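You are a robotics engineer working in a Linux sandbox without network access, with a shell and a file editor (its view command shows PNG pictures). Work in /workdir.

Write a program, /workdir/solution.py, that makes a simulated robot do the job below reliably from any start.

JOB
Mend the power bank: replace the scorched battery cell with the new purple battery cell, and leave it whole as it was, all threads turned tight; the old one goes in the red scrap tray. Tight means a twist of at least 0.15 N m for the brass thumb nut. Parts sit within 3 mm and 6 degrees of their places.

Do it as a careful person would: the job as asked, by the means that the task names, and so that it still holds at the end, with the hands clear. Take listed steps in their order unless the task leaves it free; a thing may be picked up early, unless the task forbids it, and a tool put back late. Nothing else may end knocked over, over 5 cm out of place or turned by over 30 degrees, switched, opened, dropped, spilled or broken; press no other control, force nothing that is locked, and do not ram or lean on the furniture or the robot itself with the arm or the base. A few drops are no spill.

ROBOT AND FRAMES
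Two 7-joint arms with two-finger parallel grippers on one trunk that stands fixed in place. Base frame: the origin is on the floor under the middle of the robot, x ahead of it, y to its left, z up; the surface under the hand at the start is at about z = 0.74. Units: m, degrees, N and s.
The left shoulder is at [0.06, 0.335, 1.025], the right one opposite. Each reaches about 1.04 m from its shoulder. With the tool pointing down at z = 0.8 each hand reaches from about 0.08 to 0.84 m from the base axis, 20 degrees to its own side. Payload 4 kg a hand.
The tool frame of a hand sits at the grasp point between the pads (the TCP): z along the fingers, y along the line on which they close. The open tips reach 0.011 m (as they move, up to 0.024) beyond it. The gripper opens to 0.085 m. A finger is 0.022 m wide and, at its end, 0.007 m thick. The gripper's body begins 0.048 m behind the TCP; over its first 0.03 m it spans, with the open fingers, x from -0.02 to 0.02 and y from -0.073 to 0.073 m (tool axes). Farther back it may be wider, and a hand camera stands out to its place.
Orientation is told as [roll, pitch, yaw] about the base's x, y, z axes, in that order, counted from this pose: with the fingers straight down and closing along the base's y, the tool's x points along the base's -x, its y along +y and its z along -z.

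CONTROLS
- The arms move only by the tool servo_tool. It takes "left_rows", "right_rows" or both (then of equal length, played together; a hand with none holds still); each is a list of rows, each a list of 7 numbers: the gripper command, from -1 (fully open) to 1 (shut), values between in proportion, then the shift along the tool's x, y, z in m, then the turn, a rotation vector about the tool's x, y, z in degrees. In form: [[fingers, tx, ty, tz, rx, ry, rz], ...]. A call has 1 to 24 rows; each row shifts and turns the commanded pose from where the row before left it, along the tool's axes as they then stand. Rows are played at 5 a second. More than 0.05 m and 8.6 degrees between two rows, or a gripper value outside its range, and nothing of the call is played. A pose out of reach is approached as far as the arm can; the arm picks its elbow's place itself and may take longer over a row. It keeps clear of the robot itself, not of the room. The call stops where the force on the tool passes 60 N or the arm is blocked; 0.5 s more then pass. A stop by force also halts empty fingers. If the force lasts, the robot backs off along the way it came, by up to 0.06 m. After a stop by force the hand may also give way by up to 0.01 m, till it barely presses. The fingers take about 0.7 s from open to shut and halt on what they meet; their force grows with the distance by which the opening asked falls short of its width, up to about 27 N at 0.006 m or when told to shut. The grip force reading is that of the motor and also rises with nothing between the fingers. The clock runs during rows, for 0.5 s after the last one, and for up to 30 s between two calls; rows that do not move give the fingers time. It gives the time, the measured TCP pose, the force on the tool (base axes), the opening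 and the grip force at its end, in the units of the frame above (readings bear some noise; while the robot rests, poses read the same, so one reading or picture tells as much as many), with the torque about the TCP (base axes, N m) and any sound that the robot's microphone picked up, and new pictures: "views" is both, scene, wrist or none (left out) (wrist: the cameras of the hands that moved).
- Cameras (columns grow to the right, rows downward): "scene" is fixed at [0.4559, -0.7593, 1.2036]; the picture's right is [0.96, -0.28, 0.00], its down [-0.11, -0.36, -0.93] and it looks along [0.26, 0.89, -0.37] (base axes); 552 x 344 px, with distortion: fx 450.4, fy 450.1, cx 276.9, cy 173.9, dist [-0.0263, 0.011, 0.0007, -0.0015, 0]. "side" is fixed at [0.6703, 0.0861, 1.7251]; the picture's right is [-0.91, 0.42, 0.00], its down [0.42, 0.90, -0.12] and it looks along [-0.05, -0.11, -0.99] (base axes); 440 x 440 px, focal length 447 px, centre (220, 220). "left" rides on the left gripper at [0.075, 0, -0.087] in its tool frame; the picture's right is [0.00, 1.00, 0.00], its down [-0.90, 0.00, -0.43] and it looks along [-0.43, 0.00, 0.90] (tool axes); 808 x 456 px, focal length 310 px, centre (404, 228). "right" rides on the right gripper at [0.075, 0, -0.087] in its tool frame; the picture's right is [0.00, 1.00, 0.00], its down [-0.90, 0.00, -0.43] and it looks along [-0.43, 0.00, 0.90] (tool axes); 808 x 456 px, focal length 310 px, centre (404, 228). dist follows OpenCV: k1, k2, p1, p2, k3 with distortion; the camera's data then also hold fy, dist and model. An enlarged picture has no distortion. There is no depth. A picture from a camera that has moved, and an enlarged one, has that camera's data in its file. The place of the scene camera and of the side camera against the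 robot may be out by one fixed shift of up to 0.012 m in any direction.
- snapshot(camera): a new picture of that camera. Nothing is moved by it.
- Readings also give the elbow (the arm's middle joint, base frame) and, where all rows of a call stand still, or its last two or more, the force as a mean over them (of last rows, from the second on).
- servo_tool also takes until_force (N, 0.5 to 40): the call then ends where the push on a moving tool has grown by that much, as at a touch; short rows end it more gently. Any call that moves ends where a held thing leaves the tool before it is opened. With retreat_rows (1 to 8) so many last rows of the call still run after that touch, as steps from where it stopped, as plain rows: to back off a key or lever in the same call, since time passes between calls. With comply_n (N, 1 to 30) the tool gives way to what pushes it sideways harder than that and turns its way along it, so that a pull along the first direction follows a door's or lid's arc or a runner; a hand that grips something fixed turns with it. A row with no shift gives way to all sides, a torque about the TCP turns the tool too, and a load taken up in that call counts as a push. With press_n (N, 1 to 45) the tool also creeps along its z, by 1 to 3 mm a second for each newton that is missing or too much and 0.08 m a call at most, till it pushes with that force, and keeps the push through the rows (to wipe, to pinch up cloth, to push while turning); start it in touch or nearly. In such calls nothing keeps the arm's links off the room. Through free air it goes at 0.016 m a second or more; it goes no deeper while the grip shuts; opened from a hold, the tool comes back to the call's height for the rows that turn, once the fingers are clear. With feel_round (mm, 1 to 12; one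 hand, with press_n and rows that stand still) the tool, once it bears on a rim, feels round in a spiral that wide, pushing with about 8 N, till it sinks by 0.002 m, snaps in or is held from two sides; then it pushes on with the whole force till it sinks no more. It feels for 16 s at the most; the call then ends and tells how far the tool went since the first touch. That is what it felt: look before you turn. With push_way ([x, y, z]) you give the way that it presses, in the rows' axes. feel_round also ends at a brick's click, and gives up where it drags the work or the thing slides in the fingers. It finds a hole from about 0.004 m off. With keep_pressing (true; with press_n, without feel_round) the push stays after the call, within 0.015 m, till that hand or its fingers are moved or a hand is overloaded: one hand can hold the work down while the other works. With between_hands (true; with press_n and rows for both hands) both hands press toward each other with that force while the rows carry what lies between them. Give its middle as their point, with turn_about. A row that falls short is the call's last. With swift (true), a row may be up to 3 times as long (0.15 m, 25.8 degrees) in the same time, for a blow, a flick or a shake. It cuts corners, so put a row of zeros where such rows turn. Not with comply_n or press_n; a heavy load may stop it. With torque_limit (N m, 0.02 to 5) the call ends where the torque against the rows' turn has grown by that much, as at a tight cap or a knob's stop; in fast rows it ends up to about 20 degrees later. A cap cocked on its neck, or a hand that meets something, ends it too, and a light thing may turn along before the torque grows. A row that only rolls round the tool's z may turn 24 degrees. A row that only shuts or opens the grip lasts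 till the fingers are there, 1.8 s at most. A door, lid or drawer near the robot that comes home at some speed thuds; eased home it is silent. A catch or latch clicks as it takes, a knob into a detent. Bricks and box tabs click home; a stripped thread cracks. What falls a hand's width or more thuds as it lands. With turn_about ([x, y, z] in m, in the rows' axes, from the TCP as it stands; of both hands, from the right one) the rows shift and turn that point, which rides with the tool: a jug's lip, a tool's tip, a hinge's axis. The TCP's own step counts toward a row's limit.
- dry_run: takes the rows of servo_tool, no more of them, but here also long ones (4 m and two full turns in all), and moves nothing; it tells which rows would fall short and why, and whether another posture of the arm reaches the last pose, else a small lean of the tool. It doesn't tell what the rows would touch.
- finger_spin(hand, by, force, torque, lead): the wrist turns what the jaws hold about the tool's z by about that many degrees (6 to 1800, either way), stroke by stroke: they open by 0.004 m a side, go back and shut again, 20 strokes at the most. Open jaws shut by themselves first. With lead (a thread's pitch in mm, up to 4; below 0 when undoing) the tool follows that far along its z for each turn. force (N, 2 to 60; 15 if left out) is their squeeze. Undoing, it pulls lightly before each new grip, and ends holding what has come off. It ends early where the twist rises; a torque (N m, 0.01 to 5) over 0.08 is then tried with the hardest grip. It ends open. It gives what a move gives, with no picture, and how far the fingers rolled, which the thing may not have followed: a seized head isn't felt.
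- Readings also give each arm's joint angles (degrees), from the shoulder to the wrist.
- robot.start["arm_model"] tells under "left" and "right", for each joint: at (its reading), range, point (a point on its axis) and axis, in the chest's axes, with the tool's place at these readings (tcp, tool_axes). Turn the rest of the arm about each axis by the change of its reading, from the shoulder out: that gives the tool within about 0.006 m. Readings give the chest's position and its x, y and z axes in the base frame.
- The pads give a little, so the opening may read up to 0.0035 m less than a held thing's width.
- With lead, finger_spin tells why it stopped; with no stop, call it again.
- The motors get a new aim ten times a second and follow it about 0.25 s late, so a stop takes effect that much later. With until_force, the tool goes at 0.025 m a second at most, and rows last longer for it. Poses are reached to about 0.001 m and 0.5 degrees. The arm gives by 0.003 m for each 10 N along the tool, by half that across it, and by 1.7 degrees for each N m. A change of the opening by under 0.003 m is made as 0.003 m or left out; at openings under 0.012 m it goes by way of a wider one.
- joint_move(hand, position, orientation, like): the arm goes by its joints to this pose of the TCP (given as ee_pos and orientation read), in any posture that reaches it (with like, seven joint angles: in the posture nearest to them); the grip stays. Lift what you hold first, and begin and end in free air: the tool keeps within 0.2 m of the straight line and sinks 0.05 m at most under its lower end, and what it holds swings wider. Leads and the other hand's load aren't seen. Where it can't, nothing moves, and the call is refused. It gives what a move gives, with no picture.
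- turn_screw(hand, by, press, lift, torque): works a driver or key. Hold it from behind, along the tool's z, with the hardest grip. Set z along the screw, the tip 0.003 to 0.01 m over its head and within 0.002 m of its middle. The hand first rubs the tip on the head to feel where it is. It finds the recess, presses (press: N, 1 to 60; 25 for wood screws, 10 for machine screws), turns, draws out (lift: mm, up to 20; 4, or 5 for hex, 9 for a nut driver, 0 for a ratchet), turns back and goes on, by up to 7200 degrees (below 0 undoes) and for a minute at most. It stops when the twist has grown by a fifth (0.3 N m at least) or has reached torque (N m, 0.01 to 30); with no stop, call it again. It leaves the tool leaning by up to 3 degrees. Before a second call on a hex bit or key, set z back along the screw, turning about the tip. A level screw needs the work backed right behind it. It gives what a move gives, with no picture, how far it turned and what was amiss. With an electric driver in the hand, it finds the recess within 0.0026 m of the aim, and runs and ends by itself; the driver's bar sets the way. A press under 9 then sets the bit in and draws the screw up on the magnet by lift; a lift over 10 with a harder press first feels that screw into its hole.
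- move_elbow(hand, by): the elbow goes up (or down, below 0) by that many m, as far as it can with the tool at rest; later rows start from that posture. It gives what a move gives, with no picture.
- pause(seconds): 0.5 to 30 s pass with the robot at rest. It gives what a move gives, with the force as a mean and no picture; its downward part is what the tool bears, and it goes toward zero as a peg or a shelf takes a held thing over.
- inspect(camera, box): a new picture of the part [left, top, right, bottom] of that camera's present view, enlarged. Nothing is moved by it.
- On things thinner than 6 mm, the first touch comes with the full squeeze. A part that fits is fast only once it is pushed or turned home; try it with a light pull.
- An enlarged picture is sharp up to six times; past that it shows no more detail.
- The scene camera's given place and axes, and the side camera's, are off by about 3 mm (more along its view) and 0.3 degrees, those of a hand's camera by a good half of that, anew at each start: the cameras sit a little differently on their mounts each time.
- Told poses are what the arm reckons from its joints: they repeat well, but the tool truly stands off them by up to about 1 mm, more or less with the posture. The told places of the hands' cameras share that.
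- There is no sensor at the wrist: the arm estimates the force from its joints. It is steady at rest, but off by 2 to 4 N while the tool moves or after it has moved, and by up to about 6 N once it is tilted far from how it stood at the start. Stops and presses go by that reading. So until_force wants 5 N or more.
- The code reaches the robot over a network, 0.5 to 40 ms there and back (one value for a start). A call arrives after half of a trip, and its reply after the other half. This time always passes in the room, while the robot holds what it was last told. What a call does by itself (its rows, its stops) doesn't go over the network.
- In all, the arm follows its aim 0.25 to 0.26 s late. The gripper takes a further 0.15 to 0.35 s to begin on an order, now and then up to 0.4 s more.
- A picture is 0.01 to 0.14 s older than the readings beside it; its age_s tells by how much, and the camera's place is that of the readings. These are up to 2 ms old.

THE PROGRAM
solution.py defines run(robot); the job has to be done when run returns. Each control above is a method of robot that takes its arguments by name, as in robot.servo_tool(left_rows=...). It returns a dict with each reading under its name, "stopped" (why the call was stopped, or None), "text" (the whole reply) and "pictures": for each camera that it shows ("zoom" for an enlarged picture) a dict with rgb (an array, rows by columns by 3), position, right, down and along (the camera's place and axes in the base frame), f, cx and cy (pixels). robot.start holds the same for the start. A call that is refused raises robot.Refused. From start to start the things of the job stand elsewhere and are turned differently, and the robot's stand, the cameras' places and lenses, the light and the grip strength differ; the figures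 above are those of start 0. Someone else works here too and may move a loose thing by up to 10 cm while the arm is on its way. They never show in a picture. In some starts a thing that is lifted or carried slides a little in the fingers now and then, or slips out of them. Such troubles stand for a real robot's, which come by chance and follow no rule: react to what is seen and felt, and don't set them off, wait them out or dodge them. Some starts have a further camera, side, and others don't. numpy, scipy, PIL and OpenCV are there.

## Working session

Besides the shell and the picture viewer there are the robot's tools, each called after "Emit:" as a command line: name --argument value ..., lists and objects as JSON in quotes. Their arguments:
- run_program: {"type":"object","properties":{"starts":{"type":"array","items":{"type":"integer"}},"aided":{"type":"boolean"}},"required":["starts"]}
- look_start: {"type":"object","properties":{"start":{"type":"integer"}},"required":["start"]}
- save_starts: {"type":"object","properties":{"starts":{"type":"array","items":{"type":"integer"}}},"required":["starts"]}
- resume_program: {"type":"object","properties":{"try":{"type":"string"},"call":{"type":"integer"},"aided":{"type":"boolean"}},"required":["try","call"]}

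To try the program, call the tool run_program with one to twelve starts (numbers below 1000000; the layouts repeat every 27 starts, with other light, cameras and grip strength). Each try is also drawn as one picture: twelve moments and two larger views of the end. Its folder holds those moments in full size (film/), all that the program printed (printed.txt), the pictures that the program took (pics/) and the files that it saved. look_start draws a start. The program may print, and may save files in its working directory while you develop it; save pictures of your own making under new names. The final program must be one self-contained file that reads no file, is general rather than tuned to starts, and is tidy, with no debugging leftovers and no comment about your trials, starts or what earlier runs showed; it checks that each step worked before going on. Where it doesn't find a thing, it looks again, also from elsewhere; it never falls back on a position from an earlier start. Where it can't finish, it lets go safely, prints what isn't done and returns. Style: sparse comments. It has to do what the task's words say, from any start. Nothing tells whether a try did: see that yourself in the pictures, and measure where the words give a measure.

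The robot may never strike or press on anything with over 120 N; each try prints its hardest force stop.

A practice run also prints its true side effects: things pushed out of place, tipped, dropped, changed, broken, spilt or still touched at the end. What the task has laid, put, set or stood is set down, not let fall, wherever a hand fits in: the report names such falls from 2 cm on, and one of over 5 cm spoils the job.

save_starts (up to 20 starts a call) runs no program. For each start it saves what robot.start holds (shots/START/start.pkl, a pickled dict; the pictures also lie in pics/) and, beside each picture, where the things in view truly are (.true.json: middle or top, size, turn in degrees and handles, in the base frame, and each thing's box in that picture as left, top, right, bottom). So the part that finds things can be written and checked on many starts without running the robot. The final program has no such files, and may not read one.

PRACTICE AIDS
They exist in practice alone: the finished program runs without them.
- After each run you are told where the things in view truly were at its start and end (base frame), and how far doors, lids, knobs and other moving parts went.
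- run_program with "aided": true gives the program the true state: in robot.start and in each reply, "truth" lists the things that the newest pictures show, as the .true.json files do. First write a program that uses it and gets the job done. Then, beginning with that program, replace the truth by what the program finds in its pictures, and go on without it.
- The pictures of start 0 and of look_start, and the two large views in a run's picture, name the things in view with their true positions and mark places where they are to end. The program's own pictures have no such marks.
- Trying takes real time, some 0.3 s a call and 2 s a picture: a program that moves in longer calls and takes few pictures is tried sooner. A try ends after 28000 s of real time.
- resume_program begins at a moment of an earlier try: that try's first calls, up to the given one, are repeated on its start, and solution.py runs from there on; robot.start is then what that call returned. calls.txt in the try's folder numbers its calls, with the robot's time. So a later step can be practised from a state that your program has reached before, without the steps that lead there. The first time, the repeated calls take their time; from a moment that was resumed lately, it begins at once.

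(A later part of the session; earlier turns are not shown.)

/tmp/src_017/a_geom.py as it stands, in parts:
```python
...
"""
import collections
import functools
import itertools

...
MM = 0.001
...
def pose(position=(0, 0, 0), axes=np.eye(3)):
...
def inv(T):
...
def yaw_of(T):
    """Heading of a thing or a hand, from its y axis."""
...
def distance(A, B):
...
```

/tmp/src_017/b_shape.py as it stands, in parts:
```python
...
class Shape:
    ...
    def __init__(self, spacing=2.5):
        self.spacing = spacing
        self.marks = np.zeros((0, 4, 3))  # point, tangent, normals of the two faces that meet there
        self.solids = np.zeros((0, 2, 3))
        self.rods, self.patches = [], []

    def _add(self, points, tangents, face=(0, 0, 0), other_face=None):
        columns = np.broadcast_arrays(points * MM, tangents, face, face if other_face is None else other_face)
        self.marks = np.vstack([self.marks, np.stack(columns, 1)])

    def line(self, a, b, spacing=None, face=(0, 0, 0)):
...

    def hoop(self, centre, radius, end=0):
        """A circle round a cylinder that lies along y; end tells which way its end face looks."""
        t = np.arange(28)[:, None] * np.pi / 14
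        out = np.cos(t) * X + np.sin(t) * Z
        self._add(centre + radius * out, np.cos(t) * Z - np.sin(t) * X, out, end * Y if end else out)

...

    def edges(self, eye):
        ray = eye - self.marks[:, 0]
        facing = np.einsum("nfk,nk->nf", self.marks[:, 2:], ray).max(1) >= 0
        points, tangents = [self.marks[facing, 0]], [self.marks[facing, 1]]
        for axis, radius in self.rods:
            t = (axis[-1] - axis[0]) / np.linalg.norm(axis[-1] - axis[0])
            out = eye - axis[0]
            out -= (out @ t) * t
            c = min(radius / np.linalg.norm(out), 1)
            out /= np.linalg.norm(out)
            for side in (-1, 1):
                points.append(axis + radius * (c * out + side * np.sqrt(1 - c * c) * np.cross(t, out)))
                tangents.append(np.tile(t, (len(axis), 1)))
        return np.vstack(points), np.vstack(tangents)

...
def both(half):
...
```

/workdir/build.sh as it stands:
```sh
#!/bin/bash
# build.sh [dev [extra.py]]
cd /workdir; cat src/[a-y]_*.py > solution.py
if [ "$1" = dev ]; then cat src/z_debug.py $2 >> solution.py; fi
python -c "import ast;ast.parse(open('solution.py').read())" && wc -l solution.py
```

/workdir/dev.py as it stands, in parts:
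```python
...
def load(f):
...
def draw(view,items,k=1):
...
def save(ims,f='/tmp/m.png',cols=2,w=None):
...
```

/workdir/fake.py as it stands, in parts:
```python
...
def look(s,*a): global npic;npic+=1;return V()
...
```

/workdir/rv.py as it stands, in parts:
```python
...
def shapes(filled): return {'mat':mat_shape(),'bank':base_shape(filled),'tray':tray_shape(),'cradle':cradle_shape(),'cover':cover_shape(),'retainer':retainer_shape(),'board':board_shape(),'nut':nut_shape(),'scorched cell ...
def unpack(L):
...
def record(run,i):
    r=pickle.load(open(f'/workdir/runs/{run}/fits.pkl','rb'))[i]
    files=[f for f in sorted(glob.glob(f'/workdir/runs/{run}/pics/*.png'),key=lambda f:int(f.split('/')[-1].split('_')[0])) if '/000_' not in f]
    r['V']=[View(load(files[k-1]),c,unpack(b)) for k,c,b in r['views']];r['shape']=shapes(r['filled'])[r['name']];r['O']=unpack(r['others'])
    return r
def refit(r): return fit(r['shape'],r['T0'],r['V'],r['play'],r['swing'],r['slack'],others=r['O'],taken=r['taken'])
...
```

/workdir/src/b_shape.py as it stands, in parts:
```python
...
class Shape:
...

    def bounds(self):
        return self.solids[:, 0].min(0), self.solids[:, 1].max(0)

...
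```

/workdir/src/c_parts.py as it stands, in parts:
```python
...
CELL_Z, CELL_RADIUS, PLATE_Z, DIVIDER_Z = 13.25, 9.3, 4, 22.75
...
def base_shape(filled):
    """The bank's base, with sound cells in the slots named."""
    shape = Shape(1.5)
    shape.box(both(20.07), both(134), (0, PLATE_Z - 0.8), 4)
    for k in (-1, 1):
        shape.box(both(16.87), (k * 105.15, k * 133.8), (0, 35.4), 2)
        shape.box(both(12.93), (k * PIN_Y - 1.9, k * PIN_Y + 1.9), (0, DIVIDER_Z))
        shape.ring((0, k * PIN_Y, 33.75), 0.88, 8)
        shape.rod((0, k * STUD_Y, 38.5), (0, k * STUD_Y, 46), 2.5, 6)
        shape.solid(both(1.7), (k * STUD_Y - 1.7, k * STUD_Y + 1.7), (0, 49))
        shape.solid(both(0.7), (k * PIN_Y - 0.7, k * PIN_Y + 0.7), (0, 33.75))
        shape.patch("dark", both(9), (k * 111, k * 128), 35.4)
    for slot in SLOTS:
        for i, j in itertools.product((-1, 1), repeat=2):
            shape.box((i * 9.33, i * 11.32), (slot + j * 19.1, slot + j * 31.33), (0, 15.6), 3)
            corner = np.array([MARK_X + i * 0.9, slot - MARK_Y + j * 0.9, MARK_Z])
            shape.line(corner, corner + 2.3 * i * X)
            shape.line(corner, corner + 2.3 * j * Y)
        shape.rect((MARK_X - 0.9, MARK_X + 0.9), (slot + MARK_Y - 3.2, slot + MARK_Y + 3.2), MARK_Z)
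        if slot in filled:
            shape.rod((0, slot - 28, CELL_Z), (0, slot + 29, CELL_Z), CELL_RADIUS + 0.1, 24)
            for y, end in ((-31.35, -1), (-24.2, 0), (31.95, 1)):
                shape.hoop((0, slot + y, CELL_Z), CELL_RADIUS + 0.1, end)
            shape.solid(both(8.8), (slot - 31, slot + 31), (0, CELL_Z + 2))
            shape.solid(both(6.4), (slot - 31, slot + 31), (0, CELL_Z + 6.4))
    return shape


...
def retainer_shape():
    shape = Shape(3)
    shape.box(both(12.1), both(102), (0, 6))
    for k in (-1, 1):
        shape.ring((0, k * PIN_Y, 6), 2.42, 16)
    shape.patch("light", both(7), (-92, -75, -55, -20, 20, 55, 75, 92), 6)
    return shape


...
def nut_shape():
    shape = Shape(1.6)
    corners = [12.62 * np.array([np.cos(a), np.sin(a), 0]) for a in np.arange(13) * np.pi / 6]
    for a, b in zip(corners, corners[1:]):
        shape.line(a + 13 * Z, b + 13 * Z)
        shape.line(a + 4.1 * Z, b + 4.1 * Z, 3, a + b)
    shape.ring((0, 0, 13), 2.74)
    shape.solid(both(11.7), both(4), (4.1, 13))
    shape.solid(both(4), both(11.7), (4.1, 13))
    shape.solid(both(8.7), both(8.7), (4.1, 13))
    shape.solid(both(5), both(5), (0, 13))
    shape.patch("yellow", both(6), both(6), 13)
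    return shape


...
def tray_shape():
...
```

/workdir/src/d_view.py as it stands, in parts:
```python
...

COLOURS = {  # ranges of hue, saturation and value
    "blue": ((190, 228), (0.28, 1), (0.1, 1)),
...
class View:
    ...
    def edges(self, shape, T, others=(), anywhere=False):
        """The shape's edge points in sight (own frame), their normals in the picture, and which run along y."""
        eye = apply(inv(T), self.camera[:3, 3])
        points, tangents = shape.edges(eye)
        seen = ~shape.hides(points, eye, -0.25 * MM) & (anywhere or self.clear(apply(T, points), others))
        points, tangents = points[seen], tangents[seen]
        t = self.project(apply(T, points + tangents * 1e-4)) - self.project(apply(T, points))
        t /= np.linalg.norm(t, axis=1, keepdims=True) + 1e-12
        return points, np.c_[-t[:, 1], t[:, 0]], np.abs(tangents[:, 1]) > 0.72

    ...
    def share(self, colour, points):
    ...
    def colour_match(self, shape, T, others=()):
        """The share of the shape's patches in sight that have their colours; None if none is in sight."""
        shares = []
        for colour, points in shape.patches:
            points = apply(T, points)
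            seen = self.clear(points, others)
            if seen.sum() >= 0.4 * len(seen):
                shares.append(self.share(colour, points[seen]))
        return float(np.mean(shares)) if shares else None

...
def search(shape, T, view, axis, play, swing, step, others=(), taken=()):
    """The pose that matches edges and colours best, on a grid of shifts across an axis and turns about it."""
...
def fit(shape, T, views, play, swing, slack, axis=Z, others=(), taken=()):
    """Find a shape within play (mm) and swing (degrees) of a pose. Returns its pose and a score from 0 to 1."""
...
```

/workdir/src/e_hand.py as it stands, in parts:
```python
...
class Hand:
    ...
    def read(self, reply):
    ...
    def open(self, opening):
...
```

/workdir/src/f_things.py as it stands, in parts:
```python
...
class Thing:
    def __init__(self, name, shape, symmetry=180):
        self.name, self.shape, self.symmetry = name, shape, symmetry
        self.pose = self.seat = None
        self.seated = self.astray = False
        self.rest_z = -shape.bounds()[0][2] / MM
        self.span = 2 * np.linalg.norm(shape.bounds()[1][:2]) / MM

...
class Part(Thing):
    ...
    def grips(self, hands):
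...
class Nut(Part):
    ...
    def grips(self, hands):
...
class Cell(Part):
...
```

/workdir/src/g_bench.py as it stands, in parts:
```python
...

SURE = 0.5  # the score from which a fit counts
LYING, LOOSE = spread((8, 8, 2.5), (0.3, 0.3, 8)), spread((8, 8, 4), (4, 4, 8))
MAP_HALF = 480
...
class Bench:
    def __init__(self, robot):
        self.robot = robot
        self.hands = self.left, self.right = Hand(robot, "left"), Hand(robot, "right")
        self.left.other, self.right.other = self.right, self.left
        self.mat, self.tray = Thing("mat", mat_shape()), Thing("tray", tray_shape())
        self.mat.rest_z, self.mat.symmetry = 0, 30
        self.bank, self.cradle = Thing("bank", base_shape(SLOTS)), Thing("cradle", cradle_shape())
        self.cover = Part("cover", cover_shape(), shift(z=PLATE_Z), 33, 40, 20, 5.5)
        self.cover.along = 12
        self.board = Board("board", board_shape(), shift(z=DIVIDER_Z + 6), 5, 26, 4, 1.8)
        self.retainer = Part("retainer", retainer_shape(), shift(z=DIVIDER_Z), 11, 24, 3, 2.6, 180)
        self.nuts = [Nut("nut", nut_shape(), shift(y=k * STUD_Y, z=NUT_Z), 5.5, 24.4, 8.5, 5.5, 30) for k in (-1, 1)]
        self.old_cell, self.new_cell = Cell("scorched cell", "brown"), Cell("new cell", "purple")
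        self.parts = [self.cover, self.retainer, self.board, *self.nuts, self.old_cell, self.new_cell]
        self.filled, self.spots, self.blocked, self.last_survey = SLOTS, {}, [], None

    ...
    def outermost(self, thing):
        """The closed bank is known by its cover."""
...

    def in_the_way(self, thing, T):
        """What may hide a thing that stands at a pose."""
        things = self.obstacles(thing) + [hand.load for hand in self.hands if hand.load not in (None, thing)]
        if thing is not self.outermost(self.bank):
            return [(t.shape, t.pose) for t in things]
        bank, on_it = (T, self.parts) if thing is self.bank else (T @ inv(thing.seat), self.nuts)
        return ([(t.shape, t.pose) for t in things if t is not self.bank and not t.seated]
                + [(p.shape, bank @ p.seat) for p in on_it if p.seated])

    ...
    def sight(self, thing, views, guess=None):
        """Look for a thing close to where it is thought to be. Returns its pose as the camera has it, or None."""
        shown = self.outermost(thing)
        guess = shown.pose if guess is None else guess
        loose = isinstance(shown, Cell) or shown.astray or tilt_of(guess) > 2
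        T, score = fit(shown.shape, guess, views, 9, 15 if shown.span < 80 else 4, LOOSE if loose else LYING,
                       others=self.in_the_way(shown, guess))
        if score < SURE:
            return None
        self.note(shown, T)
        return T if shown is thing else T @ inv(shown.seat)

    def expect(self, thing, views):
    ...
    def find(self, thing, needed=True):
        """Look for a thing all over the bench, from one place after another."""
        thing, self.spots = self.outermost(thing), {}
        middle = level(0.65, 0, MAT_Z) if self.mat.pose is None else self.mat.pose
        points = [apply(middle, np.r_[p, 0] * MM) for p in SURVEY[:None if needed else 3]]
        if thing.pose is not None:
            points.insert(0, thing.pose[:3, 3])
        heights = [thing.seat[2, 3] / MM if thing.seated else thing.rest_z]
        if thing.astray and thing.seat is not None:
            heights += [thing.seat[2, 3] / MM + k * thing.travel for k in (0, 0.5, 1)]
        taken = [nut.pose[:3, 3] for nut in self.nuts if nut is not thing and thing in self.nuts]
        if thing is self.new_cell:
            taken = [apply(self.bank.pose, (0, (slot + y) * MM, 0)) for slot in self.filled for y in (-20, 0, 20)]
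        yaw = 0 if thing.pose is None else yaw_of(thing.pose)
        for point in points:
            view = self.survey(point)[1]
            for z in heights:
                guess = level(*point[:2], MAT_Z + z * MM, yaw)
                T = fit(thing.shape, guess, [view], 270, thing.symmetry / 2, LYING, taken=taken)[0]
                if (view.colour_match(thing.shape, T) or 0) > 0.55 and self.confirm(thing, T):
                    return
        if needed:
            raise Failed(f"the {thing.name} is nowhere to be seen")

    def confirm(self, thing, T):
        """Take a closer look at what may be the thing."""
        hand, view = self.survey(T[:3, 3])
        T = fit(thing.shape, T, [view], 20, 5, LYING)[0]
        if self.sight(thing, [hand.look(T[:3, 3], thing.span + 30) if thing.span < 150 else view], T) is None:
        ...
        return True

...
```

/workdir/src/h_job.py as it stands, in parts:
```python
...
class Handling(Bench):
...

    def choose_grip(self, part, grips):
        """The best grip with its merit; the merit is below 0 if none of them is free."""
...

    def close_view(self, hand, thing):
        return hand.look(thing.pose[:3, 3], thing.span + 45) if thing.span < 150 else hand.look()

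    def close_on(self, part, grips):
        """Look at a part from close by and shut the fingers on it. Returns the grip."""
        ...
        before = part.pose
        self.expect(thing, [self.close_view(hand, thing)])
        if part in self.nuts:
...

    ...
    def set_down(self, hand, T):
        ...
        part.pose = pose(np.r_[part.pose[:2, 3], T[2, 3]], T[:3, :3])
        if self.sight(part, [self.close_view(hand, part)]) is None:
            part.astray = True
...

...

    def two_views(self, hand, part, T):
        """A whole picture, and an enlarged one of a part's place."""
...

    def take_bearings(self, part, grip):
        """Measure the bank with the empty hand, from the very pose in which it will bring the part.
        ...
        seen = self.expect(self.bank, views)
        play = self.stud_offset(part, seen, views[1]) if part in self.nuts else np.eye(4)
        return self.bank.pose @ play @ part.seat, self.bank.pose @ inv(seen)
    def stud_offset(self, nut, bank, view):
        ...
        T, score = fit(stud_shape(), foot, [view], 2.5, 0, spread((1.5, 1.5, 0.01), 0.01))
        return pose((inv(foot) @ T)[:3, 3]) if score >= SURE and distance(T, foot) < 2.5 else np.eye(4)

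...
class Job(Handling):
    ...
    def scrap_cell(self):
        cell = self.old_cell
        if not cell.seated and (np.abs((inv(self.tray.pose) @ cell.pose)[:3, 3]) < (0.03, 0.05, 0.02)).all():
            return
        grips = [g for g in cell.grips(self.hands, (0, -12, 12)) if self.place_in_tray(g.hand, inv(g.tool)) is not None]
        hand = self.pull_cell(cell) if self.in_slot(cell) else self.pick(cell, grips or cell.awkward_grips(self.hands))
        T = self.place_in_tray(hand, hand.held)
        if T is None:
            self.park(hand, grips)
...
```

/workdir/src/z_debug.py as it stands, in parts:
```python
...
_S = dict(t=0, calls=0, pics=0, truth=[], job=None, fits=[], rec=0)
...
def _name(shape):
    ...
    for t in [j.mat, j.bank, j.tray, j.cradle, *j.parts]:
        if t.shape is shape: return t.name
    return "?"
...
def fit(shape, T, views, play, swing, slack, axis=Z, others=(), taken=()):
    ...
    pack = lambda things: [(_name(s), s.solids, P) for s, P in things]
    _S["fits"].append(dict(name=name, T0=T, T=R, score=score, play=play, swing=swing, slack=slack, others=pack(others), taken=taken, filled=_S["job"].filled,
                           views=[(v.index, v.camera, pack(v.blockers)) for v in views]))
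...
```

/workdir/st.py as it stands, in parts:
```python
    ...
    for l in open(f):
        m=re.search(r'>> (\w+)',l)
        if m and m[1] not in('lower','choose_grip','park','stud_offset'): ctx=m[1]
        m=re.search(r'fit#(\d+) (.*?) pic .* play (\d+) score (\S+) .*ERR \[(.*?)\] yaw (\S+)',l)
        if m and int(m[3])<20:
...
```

View /tmp/m.png

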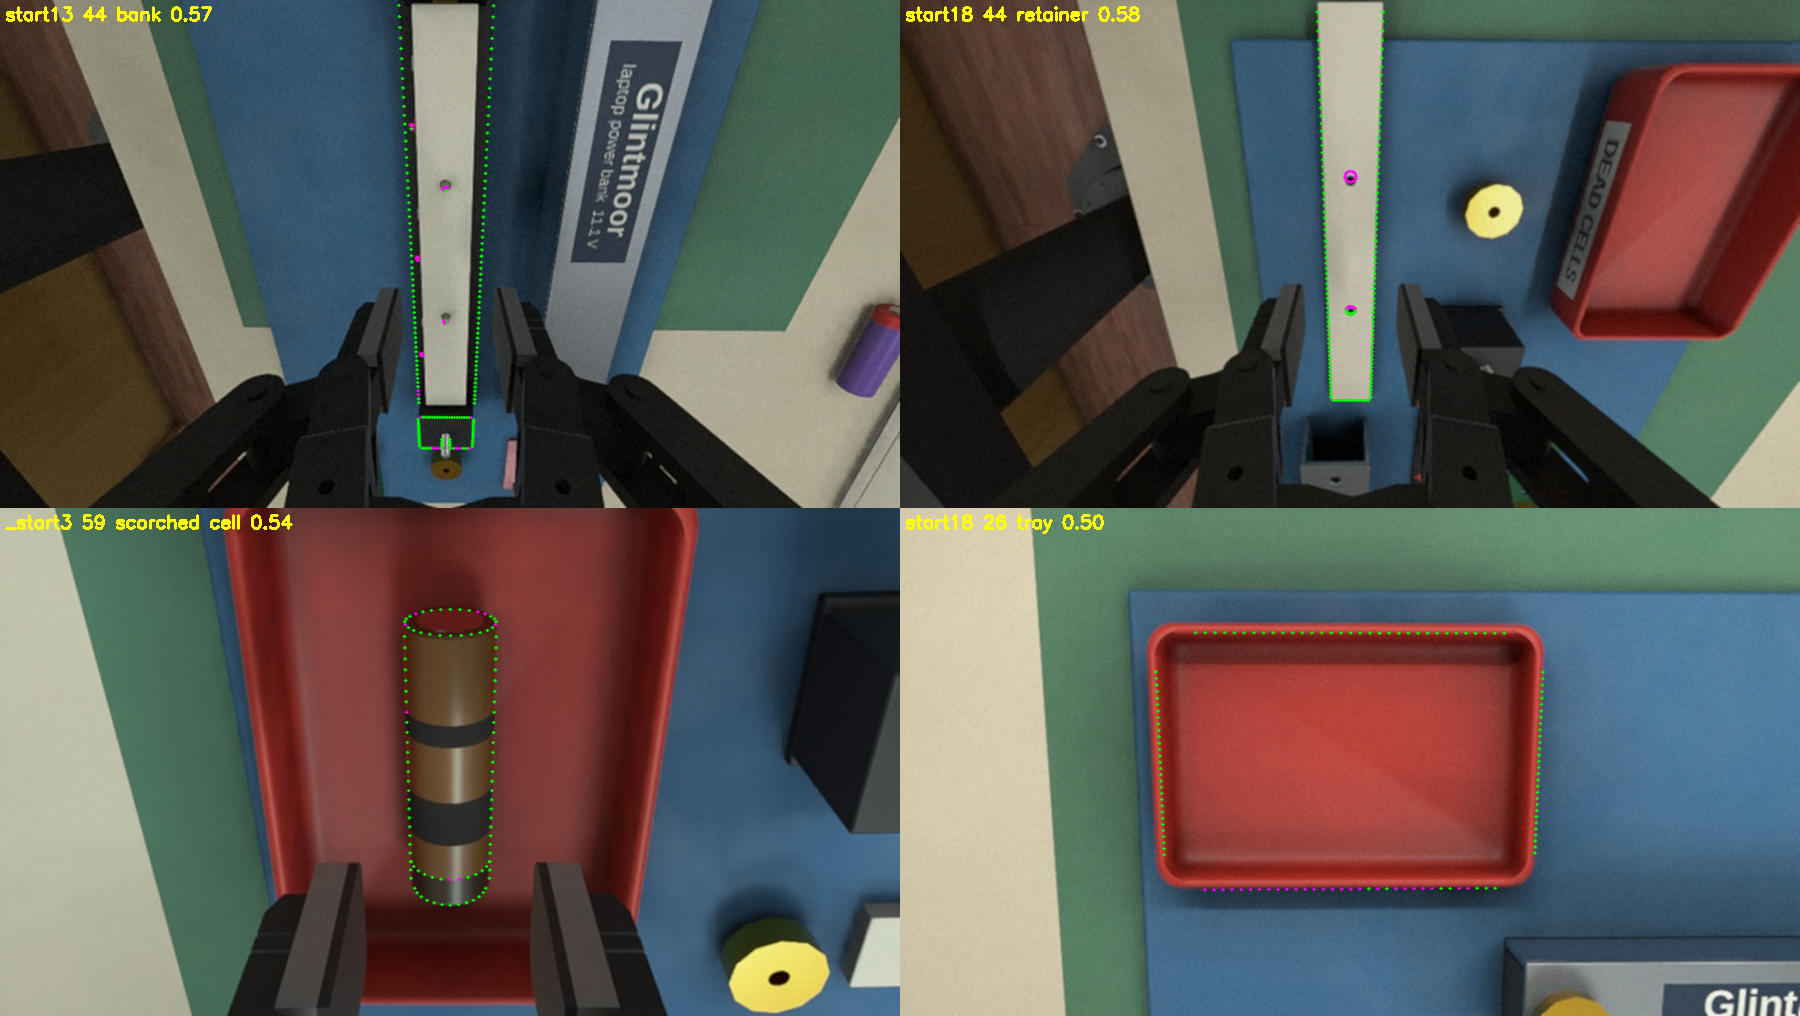

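```bash
cd /workdir && cat > ed.py <<'EOF'
def edit(p,*pairs):
    p='/workdir/'+p;s=open(p).read()
    for a,b in pairs:
        if isinstance(a,tuple): i=s.index(a[0]);j=s.index(a[1],i);s=s[:i]+b+s[j:]
        else:
            assert s.count(a)==1,(p,a,s.count(a));s=s.replace(a,b)
    open(p,'w').write(s)
EOF
python - <<'EOF'
from ed import edit
edit('src/a_geom.py',('import collections\n','import collections\nimport copy\n'))
edit('src/b_shape.py',
('''    def bounds(self):''','''    def carrying(self, other, offset):
        """This shape with another on it, of which the crosswise edges count."""
        shape, marks = copy.copy(self), other.marks[np.abs(other.marks[:, 1, 1]) < 0.3]
        marks[:, 0] += offset
        shape.marks, shape.solids = np.vstack([self.marks, marks]), np.vstack([self.solids, other.solids + offset])
        return shape

    def bounds(self):'''))
edit('src/d_view.py',
('shares.append(self.share(colour, points[seen]))','shares.append(min(1, self.share(colour, points[seen]) * (1.6 if colour == "brown" else 1)))'))
edit('src/g_bench.py',
('''        bank, on_it = (T, self.parts) if thing is self.bank else (T @ inv(thing.seat), self.nuts)
''','''        bank, on_it = (T, self.cells) if thing is self.bank else (T @ inv(thing.seat), self.nuts)
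'''),
('''        self.old_cell, self.new_cell = Cell("scorched cell", "brown"), Cell("new cell", "purple")
        self.parts = [self.cover, self.retainer, self.board, *self.nuts, self.old_cell, self.new_cell]''',
'''        self.cells = self.old_cell, self.new_cell = Cell("scorched cell", "brown"), Cell("new cell", "purple")
        self.parts = [self.cover, self.retainer, self.board, *self.nuts, *self.cells]'''),
('''    def in_the_way(self''','''    def looks(self, thing):
        shape = thing.shape
        for part in (self.retainer, self.board):
            if thing is self.bank and part.seated:
                shape = shape.carrying(part.shape, part.seat[:3, 3])
        return shape

    def in_the_way(self'''),
('fit(shown.shape, guess, views, 9,','fit(self.looks(shown), guess, views, 9,'),
('T = fit(thing.shape, guess, [view], 270,','T = fit(self.looks(thing), guess, [view], 270,'),
('T = fit(thing.shape, T, [view], 20, 5, LYING)[0]','T = fit(self.looks(thing), T, [view], 20, 5, LYING)[0]'))
edit('src/h_job.py',
(('    def close_view(self','    def close_on('),'''    def two_views(self, hand, thing, T):
        """A whole picture, and an enlarged one of a thing's place."""
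        middle = T[:3, 3] + hand.pose[:3, 0] * 0.025 * (thing.span > 150)
        return [hand.look(), hand.look(middle, np.clip(1.5 * thing.span, 70, 130))]

    def close_views(self, hand, thing):
        if thing.span < 150:
            return [hand.look(thing.pose[:3, 3], thing.span + 45)]
        return [hand.look()] if thing is self.cover else self.two_views(hand, thing, thing.pose)

'''),
(('    def two_views(self, hand, part, T)','    def take_bearings'),''),
('self.expect(thing, [self.close_view(hand, thing)])','self.expect(thing, self.close_views(hand, self.outermost(thing)))'),
('self.sight(part, [self.close_view(hand, part)])','self.sight(part, self.close_views(hand, part))'),
(('        cell = self.old_cell\n        if not cell.seated and (np.abs','        grips = [g for g in cell.grips(self.hands, (0, -12'),'''        cell = self.old_cell
        if cell.seated or (np.abs((inv(self.tray.pose) @ cell.pose)[:3, 3]) > (0.03, 0.05, 0.02)).any():
            self.carry_to_tray(cell)
        self.parts.remove(cell)

    def carry_to_tray(self, cell):
'''))
edit('src/z_debug.py',('if t.shape is shape: return t.name','if t.shape.rods is shape.rods: return t.name'),
('_S["fits"].append(dict(name=name,','_S["fits"].append(dict(name=name, on=[p.name for p in (_S["job"].retainer, _S["job"].board) if p.seated] if name == "bank" else [],'))
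edit('rv.py',("r['O']=unpack(r['others'])","""r['O']=unpack(r['others'])
    for n in r.get('on',[]): r['shape']=r['shape'].carrying(shapes(())[n],np.array([0,0,DIVIDER_Z+6*(n=='board')])*MM)"""))
edit('fake.py',('if t.shape is shape','if t.shape.rods is shape.rods'))
EOF
cat > /tmp/t.py <<'EOF'
import sys,re;sys.argv=sys.argv[:1];__name__='x'
exec(open('/workdir/rv.py').read())
def errs(run):
    return {int(m[1]):(m[2],np.array(m[3].split(),float)) for m in re.finditer(r'fit#(\d+) (.*?) pic .* play 9 .*ERR \[(.*?)\]',open(f'/workdir/runs/{run}/log.txt').read())}
runs=['016_start3','016_start5','016_start18','016_start21','017_start13','017_start21','017_start0','017_start5']
trays=[]
for run in runs:
    F=pickle.load(open(f'/workdir/runs/{run}/fits.pkl','rb'));E=errs(run)
    for i,(n,e) in E.items():
        if n=='tray' and np.abs(e).max()<8 and i<66: trays.append((record(run,i),e))
        if n=='bank' and np.abs(e).max()<8 and run!='017_start5' and i<100:
            on=[o[0] for o in F[i]['others'] if o[0] in('retainer','board') and distance(o[2],F[i]['T0'])<32]
            if on and not any(o[0]=='cover' and o[2][2,3]>.77 for o in F[i]['others']) and len(F[i]['views'])==1:
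                r=record(run,i);r['O']=unpack([o for o in r['others'] if o[0] not in on])
                for n in on: r['shape']=r['shape'].carrying(shapes(())[n],np.array([0,0,DIVIDER_Z+6*(n=='board')])*MM)
                T,s=refit(r);print(run,i,on,round(r['score'],2),e,'->',round(s,2),(e+(T-r['T'])[:3,3]*1000).round(1),round(yaw_of(T),2))
for a,b,z in((39.5,59.5,25),(40,60,25),(40.5,60.5,24),(41,61,24),(40.2,60.2,23.5)):
    s=tray_shape();s.marks=s.marks[:0]
    for k in(-1,1): s.line((k*a,-50,z),(k*a,50,z));s.line((-30,k*b,z),(30,k*b,z),2)
    R=[]
    for r,e in trays:
        r['shape']=s;T,sc=refit(r);R.append([sc,*(e+(T-r['T'])[:3,3]*1000)])
    R=np.array(R);print(a,b,z,len(R),np.sort(R[:,0])[:4],R.mean(0),R.std(0))
EOF
python /tmp/t.py; python rv.py 016_start3 59r 017_start13 103r 69r
```

```text
016_start3 41 ['retainer', 'board'] 0.9 [-0.2 -0.5 -0. ] -> 0.8 [-0.2 -0.4  0. ] -0.1
016_start3 43 ['retainer'] 0.63 [-0.7 -2.8 -1.9] -> 0.7 [-0.7 -0.7 -0.6] -0.08
016_start5 43 ['retainer', 'board'] 0.95 [ 0.3  0.1 -0.5] -> 0.86 [-0.1  0.1 -0.6] 0.26
016_start5 45 ['retainer'] 0.81 [ 0.8  0.1 -0. ] -> 0.78 [ 0.8 -0.3 -0.4] 0.3
016_start18 41 ['retainer', 'board'] 0.94 [-0.8 -0.6 -0.1] -> 0.82 [-0.8 -0.6 -0.1] 0.0
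016_start18 43 ['retainer'] 0.68 [-0.6 -1.1 -0.7] -> 0.39 [-0.6 -1.7 -1. ] 0.02
016_start21 41 ['retainer', 'board'] 0.9 [0.1 0.5 0.1] -> 0.85 [0.  0.5 0.1] 0.37
016_start21 43 ['retainer'] 0.67 [0.3 0.7 0. ] -> 0.74 [0.3 0.7 0.2] 0.27
017_start13 42 ['retainer', 'board'] 0.92 [ 0.2 -0.3  0.6] -> 0.8 [ 0.2 -0.2  0.6] 0.29
017_start13 44 ['retainer'] 0.57 [ 0.2 -1.1 -0. ] -> 0.56 [ 0.2 -0.9  0.2] 0.26
017_start13 84 ['retainer', 'board'] 0.89 [-0.1 -0.3  0.6] -> 0.9 [-0.1 -0.3  0.6] -0.01
017_start13 97 ['retainer', 'board'] 0.83 [ 0.4 -0.4  0.5] -> 0.83 [ 0.4 -0.3  0.5] 0.1
017_start21 41 ['retainer', 'board'] 0.89 [0.1 0.3 0.2] -> 0.78 [0.1 0.3 0.2] 0.25
017_start21 43 ['retainer'] 0.62 [-0.2  0.3 -0.1] -> 0.73 [-0.2  0.1 -0.1] 0.2
017_start21 83 ['retainer', 'board'] 0.87 [0.5 0.5 0. ] -> 0.82 [0.5 0.7 0.2] 0.63
017_start21 94 ['retainer', 'board'] 0.92 [0.4 0.7 0. ] -> 0.85 [0.4 0.9 0.2] 0.67
017_start0 42 ['retainer', 'board'] 0.94 [0.3 0.6 0.7] -> 0.85 [0.3 0.6 0.7] 0.15
017_start0 44 ['retainer'] 0.63 [ 0.3 -0.3 -0.2] -> 0.67 [ 0.3 -0.2 -0.1] 0.15
39.5 59.5 25 21 [0.5   0.767 0.767 0.816] [ 0.94  -0.6    0.239 -1.949] [0.124 1.48  1.75  2.157]
40 60 25 21 [0.5 0.5 0.5 0.5] [ 0.796 -0.77   0.061 -2.352] [0.2   1.129 1.672 2.676]
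40.5 60.5 24 21 [0.545 0.727 0.769 0.788] [ 0.925 -0.676  0.126 -1.74 ] [0.124 1.579 1.916 2.281]
41 61 24 21 [0.5   0.5   0.5   0.617] [ 0.803 -1.134  0.648 -2.164] [0.19  1.666 2.602 2.915]
40.2 60.2 23.5 21 [0.5  0.5  0.5  0.53] [ 0.825 -0.621 -0.275 -2.046] [0.204 1.539 2.59  2.788]
016_start3 59r scorched cell 0.81 [639.71 270.43 755.48  -3.59   0.38 -91.52]
017_start13 103r scorched cell 0.46 [695.52 317.58 758.13   0.18  -0.   -93.76]
017_start13 69r scorched cell 0.52 [695.09 317.61 757.89  -0.74   0.04 -93.49]
```

```bash
cd /workdir && cat > /tmp/t.py <<'EOF'
import sys,re;sys.argv=sys.argv[:1];__name__='x'
exec(open('/workdir/rv.py').read())
ims=[]
for run,i in (('016_start18',43),('017_start13',44)):
    r=record(run,i);r['O']=unpack([o for o in r['others'] if o[0]!='retainer'])
    r['shape']=r['shape'].carrying(retainer_shape(),np.array([0,0,DIVIDER_Z])*MM)
    T,s=refit(r);v=r['V'][0];v.blockers+=r['O'];im=draw(v,[(r['shape'],T)],4)
    ims+=[im[0:900,1400:1820],im[900:1800,1400:1820]]
save(ims,cols=4)
EOF
python /tmp/t.py
```

```text
(no output)
```

View /tmp/m.png

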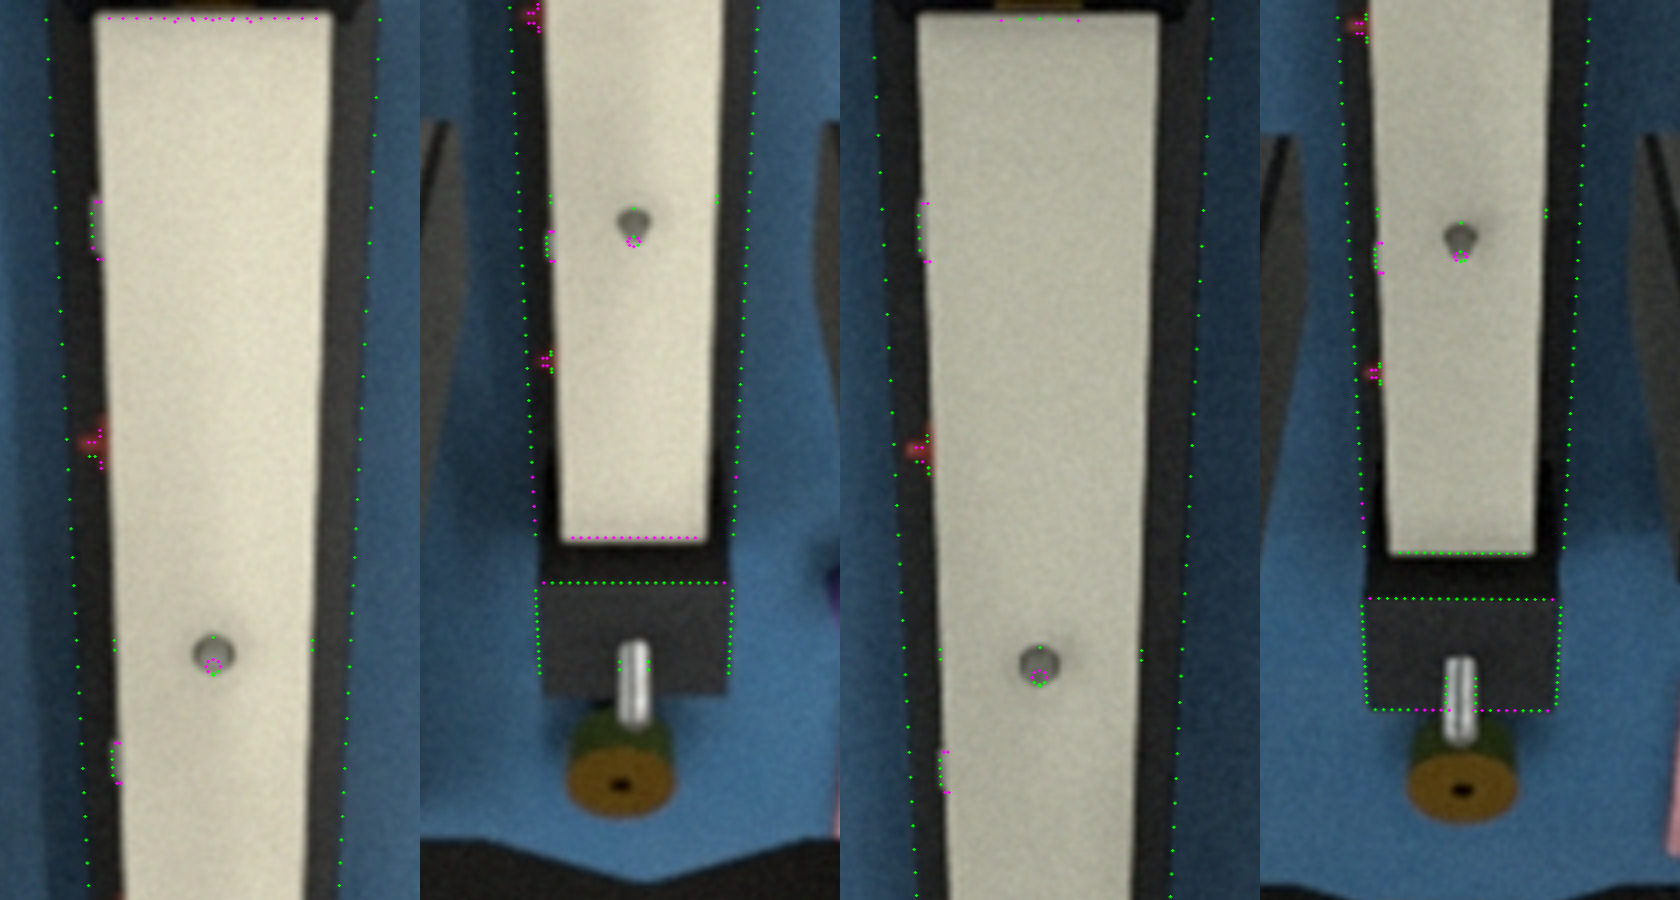

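```bash
cd /workdir && python - <<'EOF'
from ed import edit
edit('src/b_shape.py',
('self.marks = np.zeros((0, 4, 3))  # point, tangent, normals of the two faces that meet there','self.marks = np.zeros((0, 5, 3))  # point, tangent, normals of the two faces that meet there, size of the detail'),
(('    def _add(self','    def hoop('),'''    def _add(self, points, tangents, face=(0, 0, 0), other_face=None, size=100):
        columns = np.broadcast_arrays(points * MM, tangents, face, face if other_face is None else other_face, size * MM)
        self.marks = np.vstack([self.marks, np.stack(columns, 1)])

    def line(self, a, b, spacing=None, **details):
        a, b = np.array(a, float), np.array(b, float)
        length = np.linalg.norm(b - a)
        n = max(2, int(length / (spacing or self.spacing)))
        self._add(a + np.outer((np.arange(n) + 1) / (n + 1), b - a), (b - a) / length, **details)

    def rect(self, xs, ys, z, spacing=None):
        size = min(np.ptp(xs), np.ptp(ys))
        for x in xs:
            self.line((x, ys[0], z), (x, ys[1], z), spacing, size=size)
        for y in ys:
            self.line((xs[0], y, z), (xs[1], y, z), min(spacing or self.spacing, 1.5), size=size)

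    def ring(self, centre, radius, n=16):
        t = np.arange(n)[:, None] * 2 * np.pi / n
        self._add(centre + radius * (np.cos(t) * X + np.sin(t) * Y), np.cos(t) * Y - np.sin(t) * X, size=1.6 * radius)

'''),
('out, end * Y if end else out)','out, end * Y if end else out, 1.2 * radius)'),
(('    def edges(self, eye)','        for axis, radius in self.rods'),'''    def edges(self, eye, finest):
        """Points and tangents of the edges that face an eye, but for details under an angle."""
        ray = eye - self.marks[:, 0]
        shown = np.einsum("nfk,nk->nf", self.marks[:, 2:4], ray).max(1) >= 0
        shown &= self.marks[:, 4, 0] > finest * np.linalg.norm(ray, axis=1)
        points, tangents = [self.marks[shown, 0]], [self.marks[shown, 1]]
'''))
edit('src/c_parts.py',('corner + 2.3 * i * X)','corner + 2.3 * i * X, size=1.6)'),('corner + 2.3 * j * Y)','corner + 2.3 * j * Y, size=1.6)'),
('b + 4.1 * Z, 3, a + b)','b + 4.1 * Z, 3, face=a + b)'),('both(12.1), both(102), (0, 6)','both(12.15), both(102.5), (0, 6)'))
edit('src/d_view.py',('shape.edges(eye)','shape.edges(eye, FINEST / self.f)'),('COLOURS = {','FINEST = 4.5  # pixels\nCOLOURS = {'))
edit('src/f_things.py',('''    def __init__(self, name, shape, symmetry=180):
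''','''    sure = 0.5  # the score from which a fit counts

    def __init__(self, name, shape, symmetry=180):
'''))
edit('src/g_bench.py',('SURE = 0.5  # the score from which a fit counts\n',''),('if score < SURE:','if score < shown.sure:'),
('        self.filled, self.spots,','        self.tray.sure = self.old_cell.sure = 0.35\n        self.filled, self.spots,'))
s=open('src/h_job.py').read().replace('score >= SURE and','score > 0.5 and').replace('score < SURE','score < part.sure');open('src/h_job.py','w').write(s)
EOF
cat > refit_all.py <<'EOF'
"""refit_all.py runs...: refit recorded near fits with the present code, compare"""
import sys,re,collections;runs=sys.argv[1:];sys.argv=sys.argv[:1];__name__='x'
exec(open('/workdir/rv.py').read())
shapes=functools.lru_cache(None)(shapes)
D=collections.defaultdict(list)
for run in runs:
    ctx='';L={}
    for l in open(f'/workdir/runs/{run}/log.txt'):
        m=re.search(r'>> (\w+)',l)
        if m and m[1] not in('lower','choose_grip','park','stud_offset'): ctx=m[1]
        m=re.search(r'fit#(\d+) (.*?) pic .* play (\d+) score (\S+) .*ERR \[(.*?)\]',l)
        if m and int(m[3])<20:
            e=np.array(m[5].split(),float)
            if np.abs(e).max()>8 or (ctx=='line_up' and m[2]=='bank'): continue
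            r=record(run,int(m[1]))
            if m[2]=='bank' and 'on' not in r:
                on=[o[0] for o in r['others'] if o[0] in('retainer','board') and distance(o[2],r['T0'])<32]
                r['O']=unpack([o for o in r['others'] if o[0] not in on])
                for n in on: r['shape']=r['shape'].carrying(shapes(())[n],np.array([0,0,DIVIDER_Z+6*(n=='board')])*MM)
            T,s=refit(r);D[m[2],ctx].append((r['score'],s,e,e+(T-r['T'])[:3,3]*1000,run.replace('_start',':')+'#'+m[1]))
for k,v in sorted(D.items()):
    a,b,e,f=(np.array([x[i] for x in v]) for i in range(4));rms=lambda e:np.sqrt((e**2).mean(0)).round(1)
    print(f'{k[0]:14}{k[1][:10]:11}n{len(v):3} med {np.median(a):.2f}>{np.median(b):.2f} min {a.min():.2f}>{b.min():.2f} rms {rms(e)}>{rms(f)}',v[b.argmin()][4] if b.min()<.66 else '')
EOF
time python refit_all.py 016_start3 016_start5 016_start18 016_start21 017_start13 017_start21
```

```text
bank          close_on   n 18 med 0.73>0.84 min 0.57>0.67 rms [0.4 0.9 0.6]>[0.4 0.8 0.5] 
bank          find       n  3 med 0.63>0.77 min 0.60>0.73 rms [1.  0.3 0.4]>[1.  0.3 0.4] 
bank          find_scorc n  6 med 0.76>0.84 min 0.73>0.83 rms [0.5 0.5 0.6]>[0.5 0.5 0.6] 
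bank          off_seat   n  6 med 0.74>0.77 min 0.70>0.73 rms [0.4 0.4 0.4]>[0.3 0.6 0.3] 
bank          press_bank n  6 med 0.71>0.83 min 0.70>0.81 rms [0.2 0.5 0.4]>[0.2 0.5 0.5] 
bank          review     n  7 med 0.89>0.87 min 0.78>0.81 rms [0.3 0.5 0.3]>[0.4 0.7 0.3] 
board         close_on   n  2 med 0.87>0.87 min 0.82>0.82 rms [0.4 0.7 0.7]>[0.4 0.7 0.7] 
board         find       n  3 med 0.93>0.93 min 0.92>0.92 rms [0.7 0.9 1.9]>[0.6 1.  2. ] 
board         line_up    n  3 med 0.82>0.82 min 0.77>0.77 rms [0.3 0.7 1.1]>[0.3 0.7 1.1] 
board         off_seat   n  2 med 0.85>0.85 min 0.83>0.83 rms [0.3 0.1 0.4]>[0.3 0.1 0.4] 
board         set_down   n  6 med 0.87>0.87 min 0.76>0.76 rms [0.5 0.4 0.8]>[0.5 0.4 0.8] 
cover         close_on   n 28 med 1.00>1.00 min 0.85>0.85 rms [0.5 0.4 0.8]>[0.5 0.4 0.8] 
cover         find       n 10 med 0.97>0.97 min 0.88>0.88 rms [1.  0.4 0.8]>[1.  0.4 0.8] 
cover         line_up    n 19 med 0.94>0.94 min 0.88>0.88 rms [0.3 0.4 0.6]>[0.3 0.4 0.6] 
cover         off_seat   n  2 med 0.85>0.85 min 0.76>0.76 rms [1.1 1.1 1.1]>[1.1 1.1 1.1] 
cover         review     n  6 med 0.99>0.99 min 0.98>0.98 rms [0.4 0.4 0.9]>[0.4 0.4 0.9] 
cover         set_down   n 13 med 1.00>1.00 min 0.97>0.97 rms [0.4 0.3 0.8]>[0.4 0.3 0.8] 
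cradle        find       n  9 med 1.00>1.00 min 0.96>0.96 rms [1.  0.8 2.1]>[1.  0.8 2.1] 
cradle        review     n  7 med 0.98>0.98 min 0.96>0.96 rms [0.4 0.6 3.4]>[0.4 0.6 3.4] 
mat           find       n  6 med 0.84>0.84 min 0.75>0.75 rms [1.2 0.9 0.8]>[1.2 0.9 0.8] 
new cell      close_on   n  7 med 0.89>0.89 min 0.72>0.72 rms [0.5 0.6 0.7]>[0.5 0.6 0.7] 
new cell      find       n  9 med 0.86>0.86 min 0.58>0.58 rms [0.8 0.4 1. ]>[0.8 0.4 1. ] 016:3#54
new cell      line_up    n  7 med 0.90>0.90 min 0.89>0.89 rms [0.3 0.6 0.8]>[0.3 0.6 0.8] 
new cell      off_seat   n  2 med 0.41>0.41 min 0.41>0.41 rms [0.1 0.1 1.9]>[0.1 0.1 1.9] 017:21#53
new cell      set_down   n  1 med 0.83>0.83 min 0.83>0.83 rms [0.6 0.6 1. ]>[0.6 0.6 1. ] 
nut           close_on   n 16 med 0.94>0.94 min 0.85>0.85 rms [0.6 0.3 0.9]>[0.6 0.3 0.9] 
nut           find       n  8 med 0.87>0.88 min 0.81>0.82 rms [0.8 1.  1.3]>[0.8 1.  1.3] 
nut           line_up    n  2 med 1.00>1.00 min 1.00>1.00 rms [0.1 0.1 1.2]>[0.1 0.1 1.2] 
nut           off_seat   n  2 med 0.95>0.95 min 0.94>0.94 rms [0.6 0.4 0.4]>[0.6 0.4 0.4] 
nut           review     n 12 med 0.88>0.85 min 0.81>0.85 rms [0.5 1.3 1.5]>[0.5 1.3 1.5] 
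nut           set_down   n 12 med 0.98>0.98 min 0.94>0.94 rms [0.5 0.4 1.3]>[0.5 0.4 1.3] 
retainer      close_on   n  2 med 0.75>0.78 min 0.64>0.67 rms [0.4 1.1 2.2]>[0.4 0.9 1.6] 
retainer      find       n  3 med 0.96>1.00 min 0.81>1.00 rms [1.  0.9 2.7]>[1.  1.3 2.4] 
retainer      line_up    n  2 med 0.99>0.99 min 0.99>0.99 rms [0.3 0.3 1.2]>[0.3 0.5 1. ] 
retainer      off_seat   n  2 med 0.80>0.83 min 0.79>0.81 rms [0.4 0.8 1.4]>[0.4 1.1 0.7] 
retainer      set_down   n  5 med 0.83>0.85 min 0.58>0.58 rms [0.3 1.1 1.9]>[0.3 0.9 1.4] 016:18#44
scorched cell find       n  4 med 0.73>0.77 min 0.52>0.69 rms [1.1 1.4 0.6]>[1.1 1.2 0.8] 
scorched cell review     n  6 med 0.73>0.76 min 0.46>0.60 rms [0.3 1.3 0.5]>[0.5 0.8 1. ] 017:13#103
scorched cell set_down   n  6 med 0.77>0.81 min 0.54>0.76 rms [1.2 1.1 1.4]>[1.1 1.  1.4] 
tray          close_on   n  6 med 0.89>0.89 min 0.77>0.77 rms [1.7 2.1 2.2]>[1.7 2.1 2.2] 
tray          find       n  9 med 1.00>1.00 min 0.50>0.50 rms [1.7 1.2 3.1]>[1.7 1.2 3.1] 016:18#26
tray          review     n  7 med 0.98>0.98 min 0.83>0.83 rms [2.  3.9 3.6]>[2.  3.9 3.6] 
real	1m25.125s
user	1m22.739s
sys	0m1.076s
```

```bash
cd /workdir; ./build.sh dev; python fake.py 3 13 2>&1 | grep -E "FAIL|time|Error|OUT"
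```

```text
1723 solution.py
   time 894 pics 77 max stretch 0.728
   time 896 pics 80 max stretch 0.711
```

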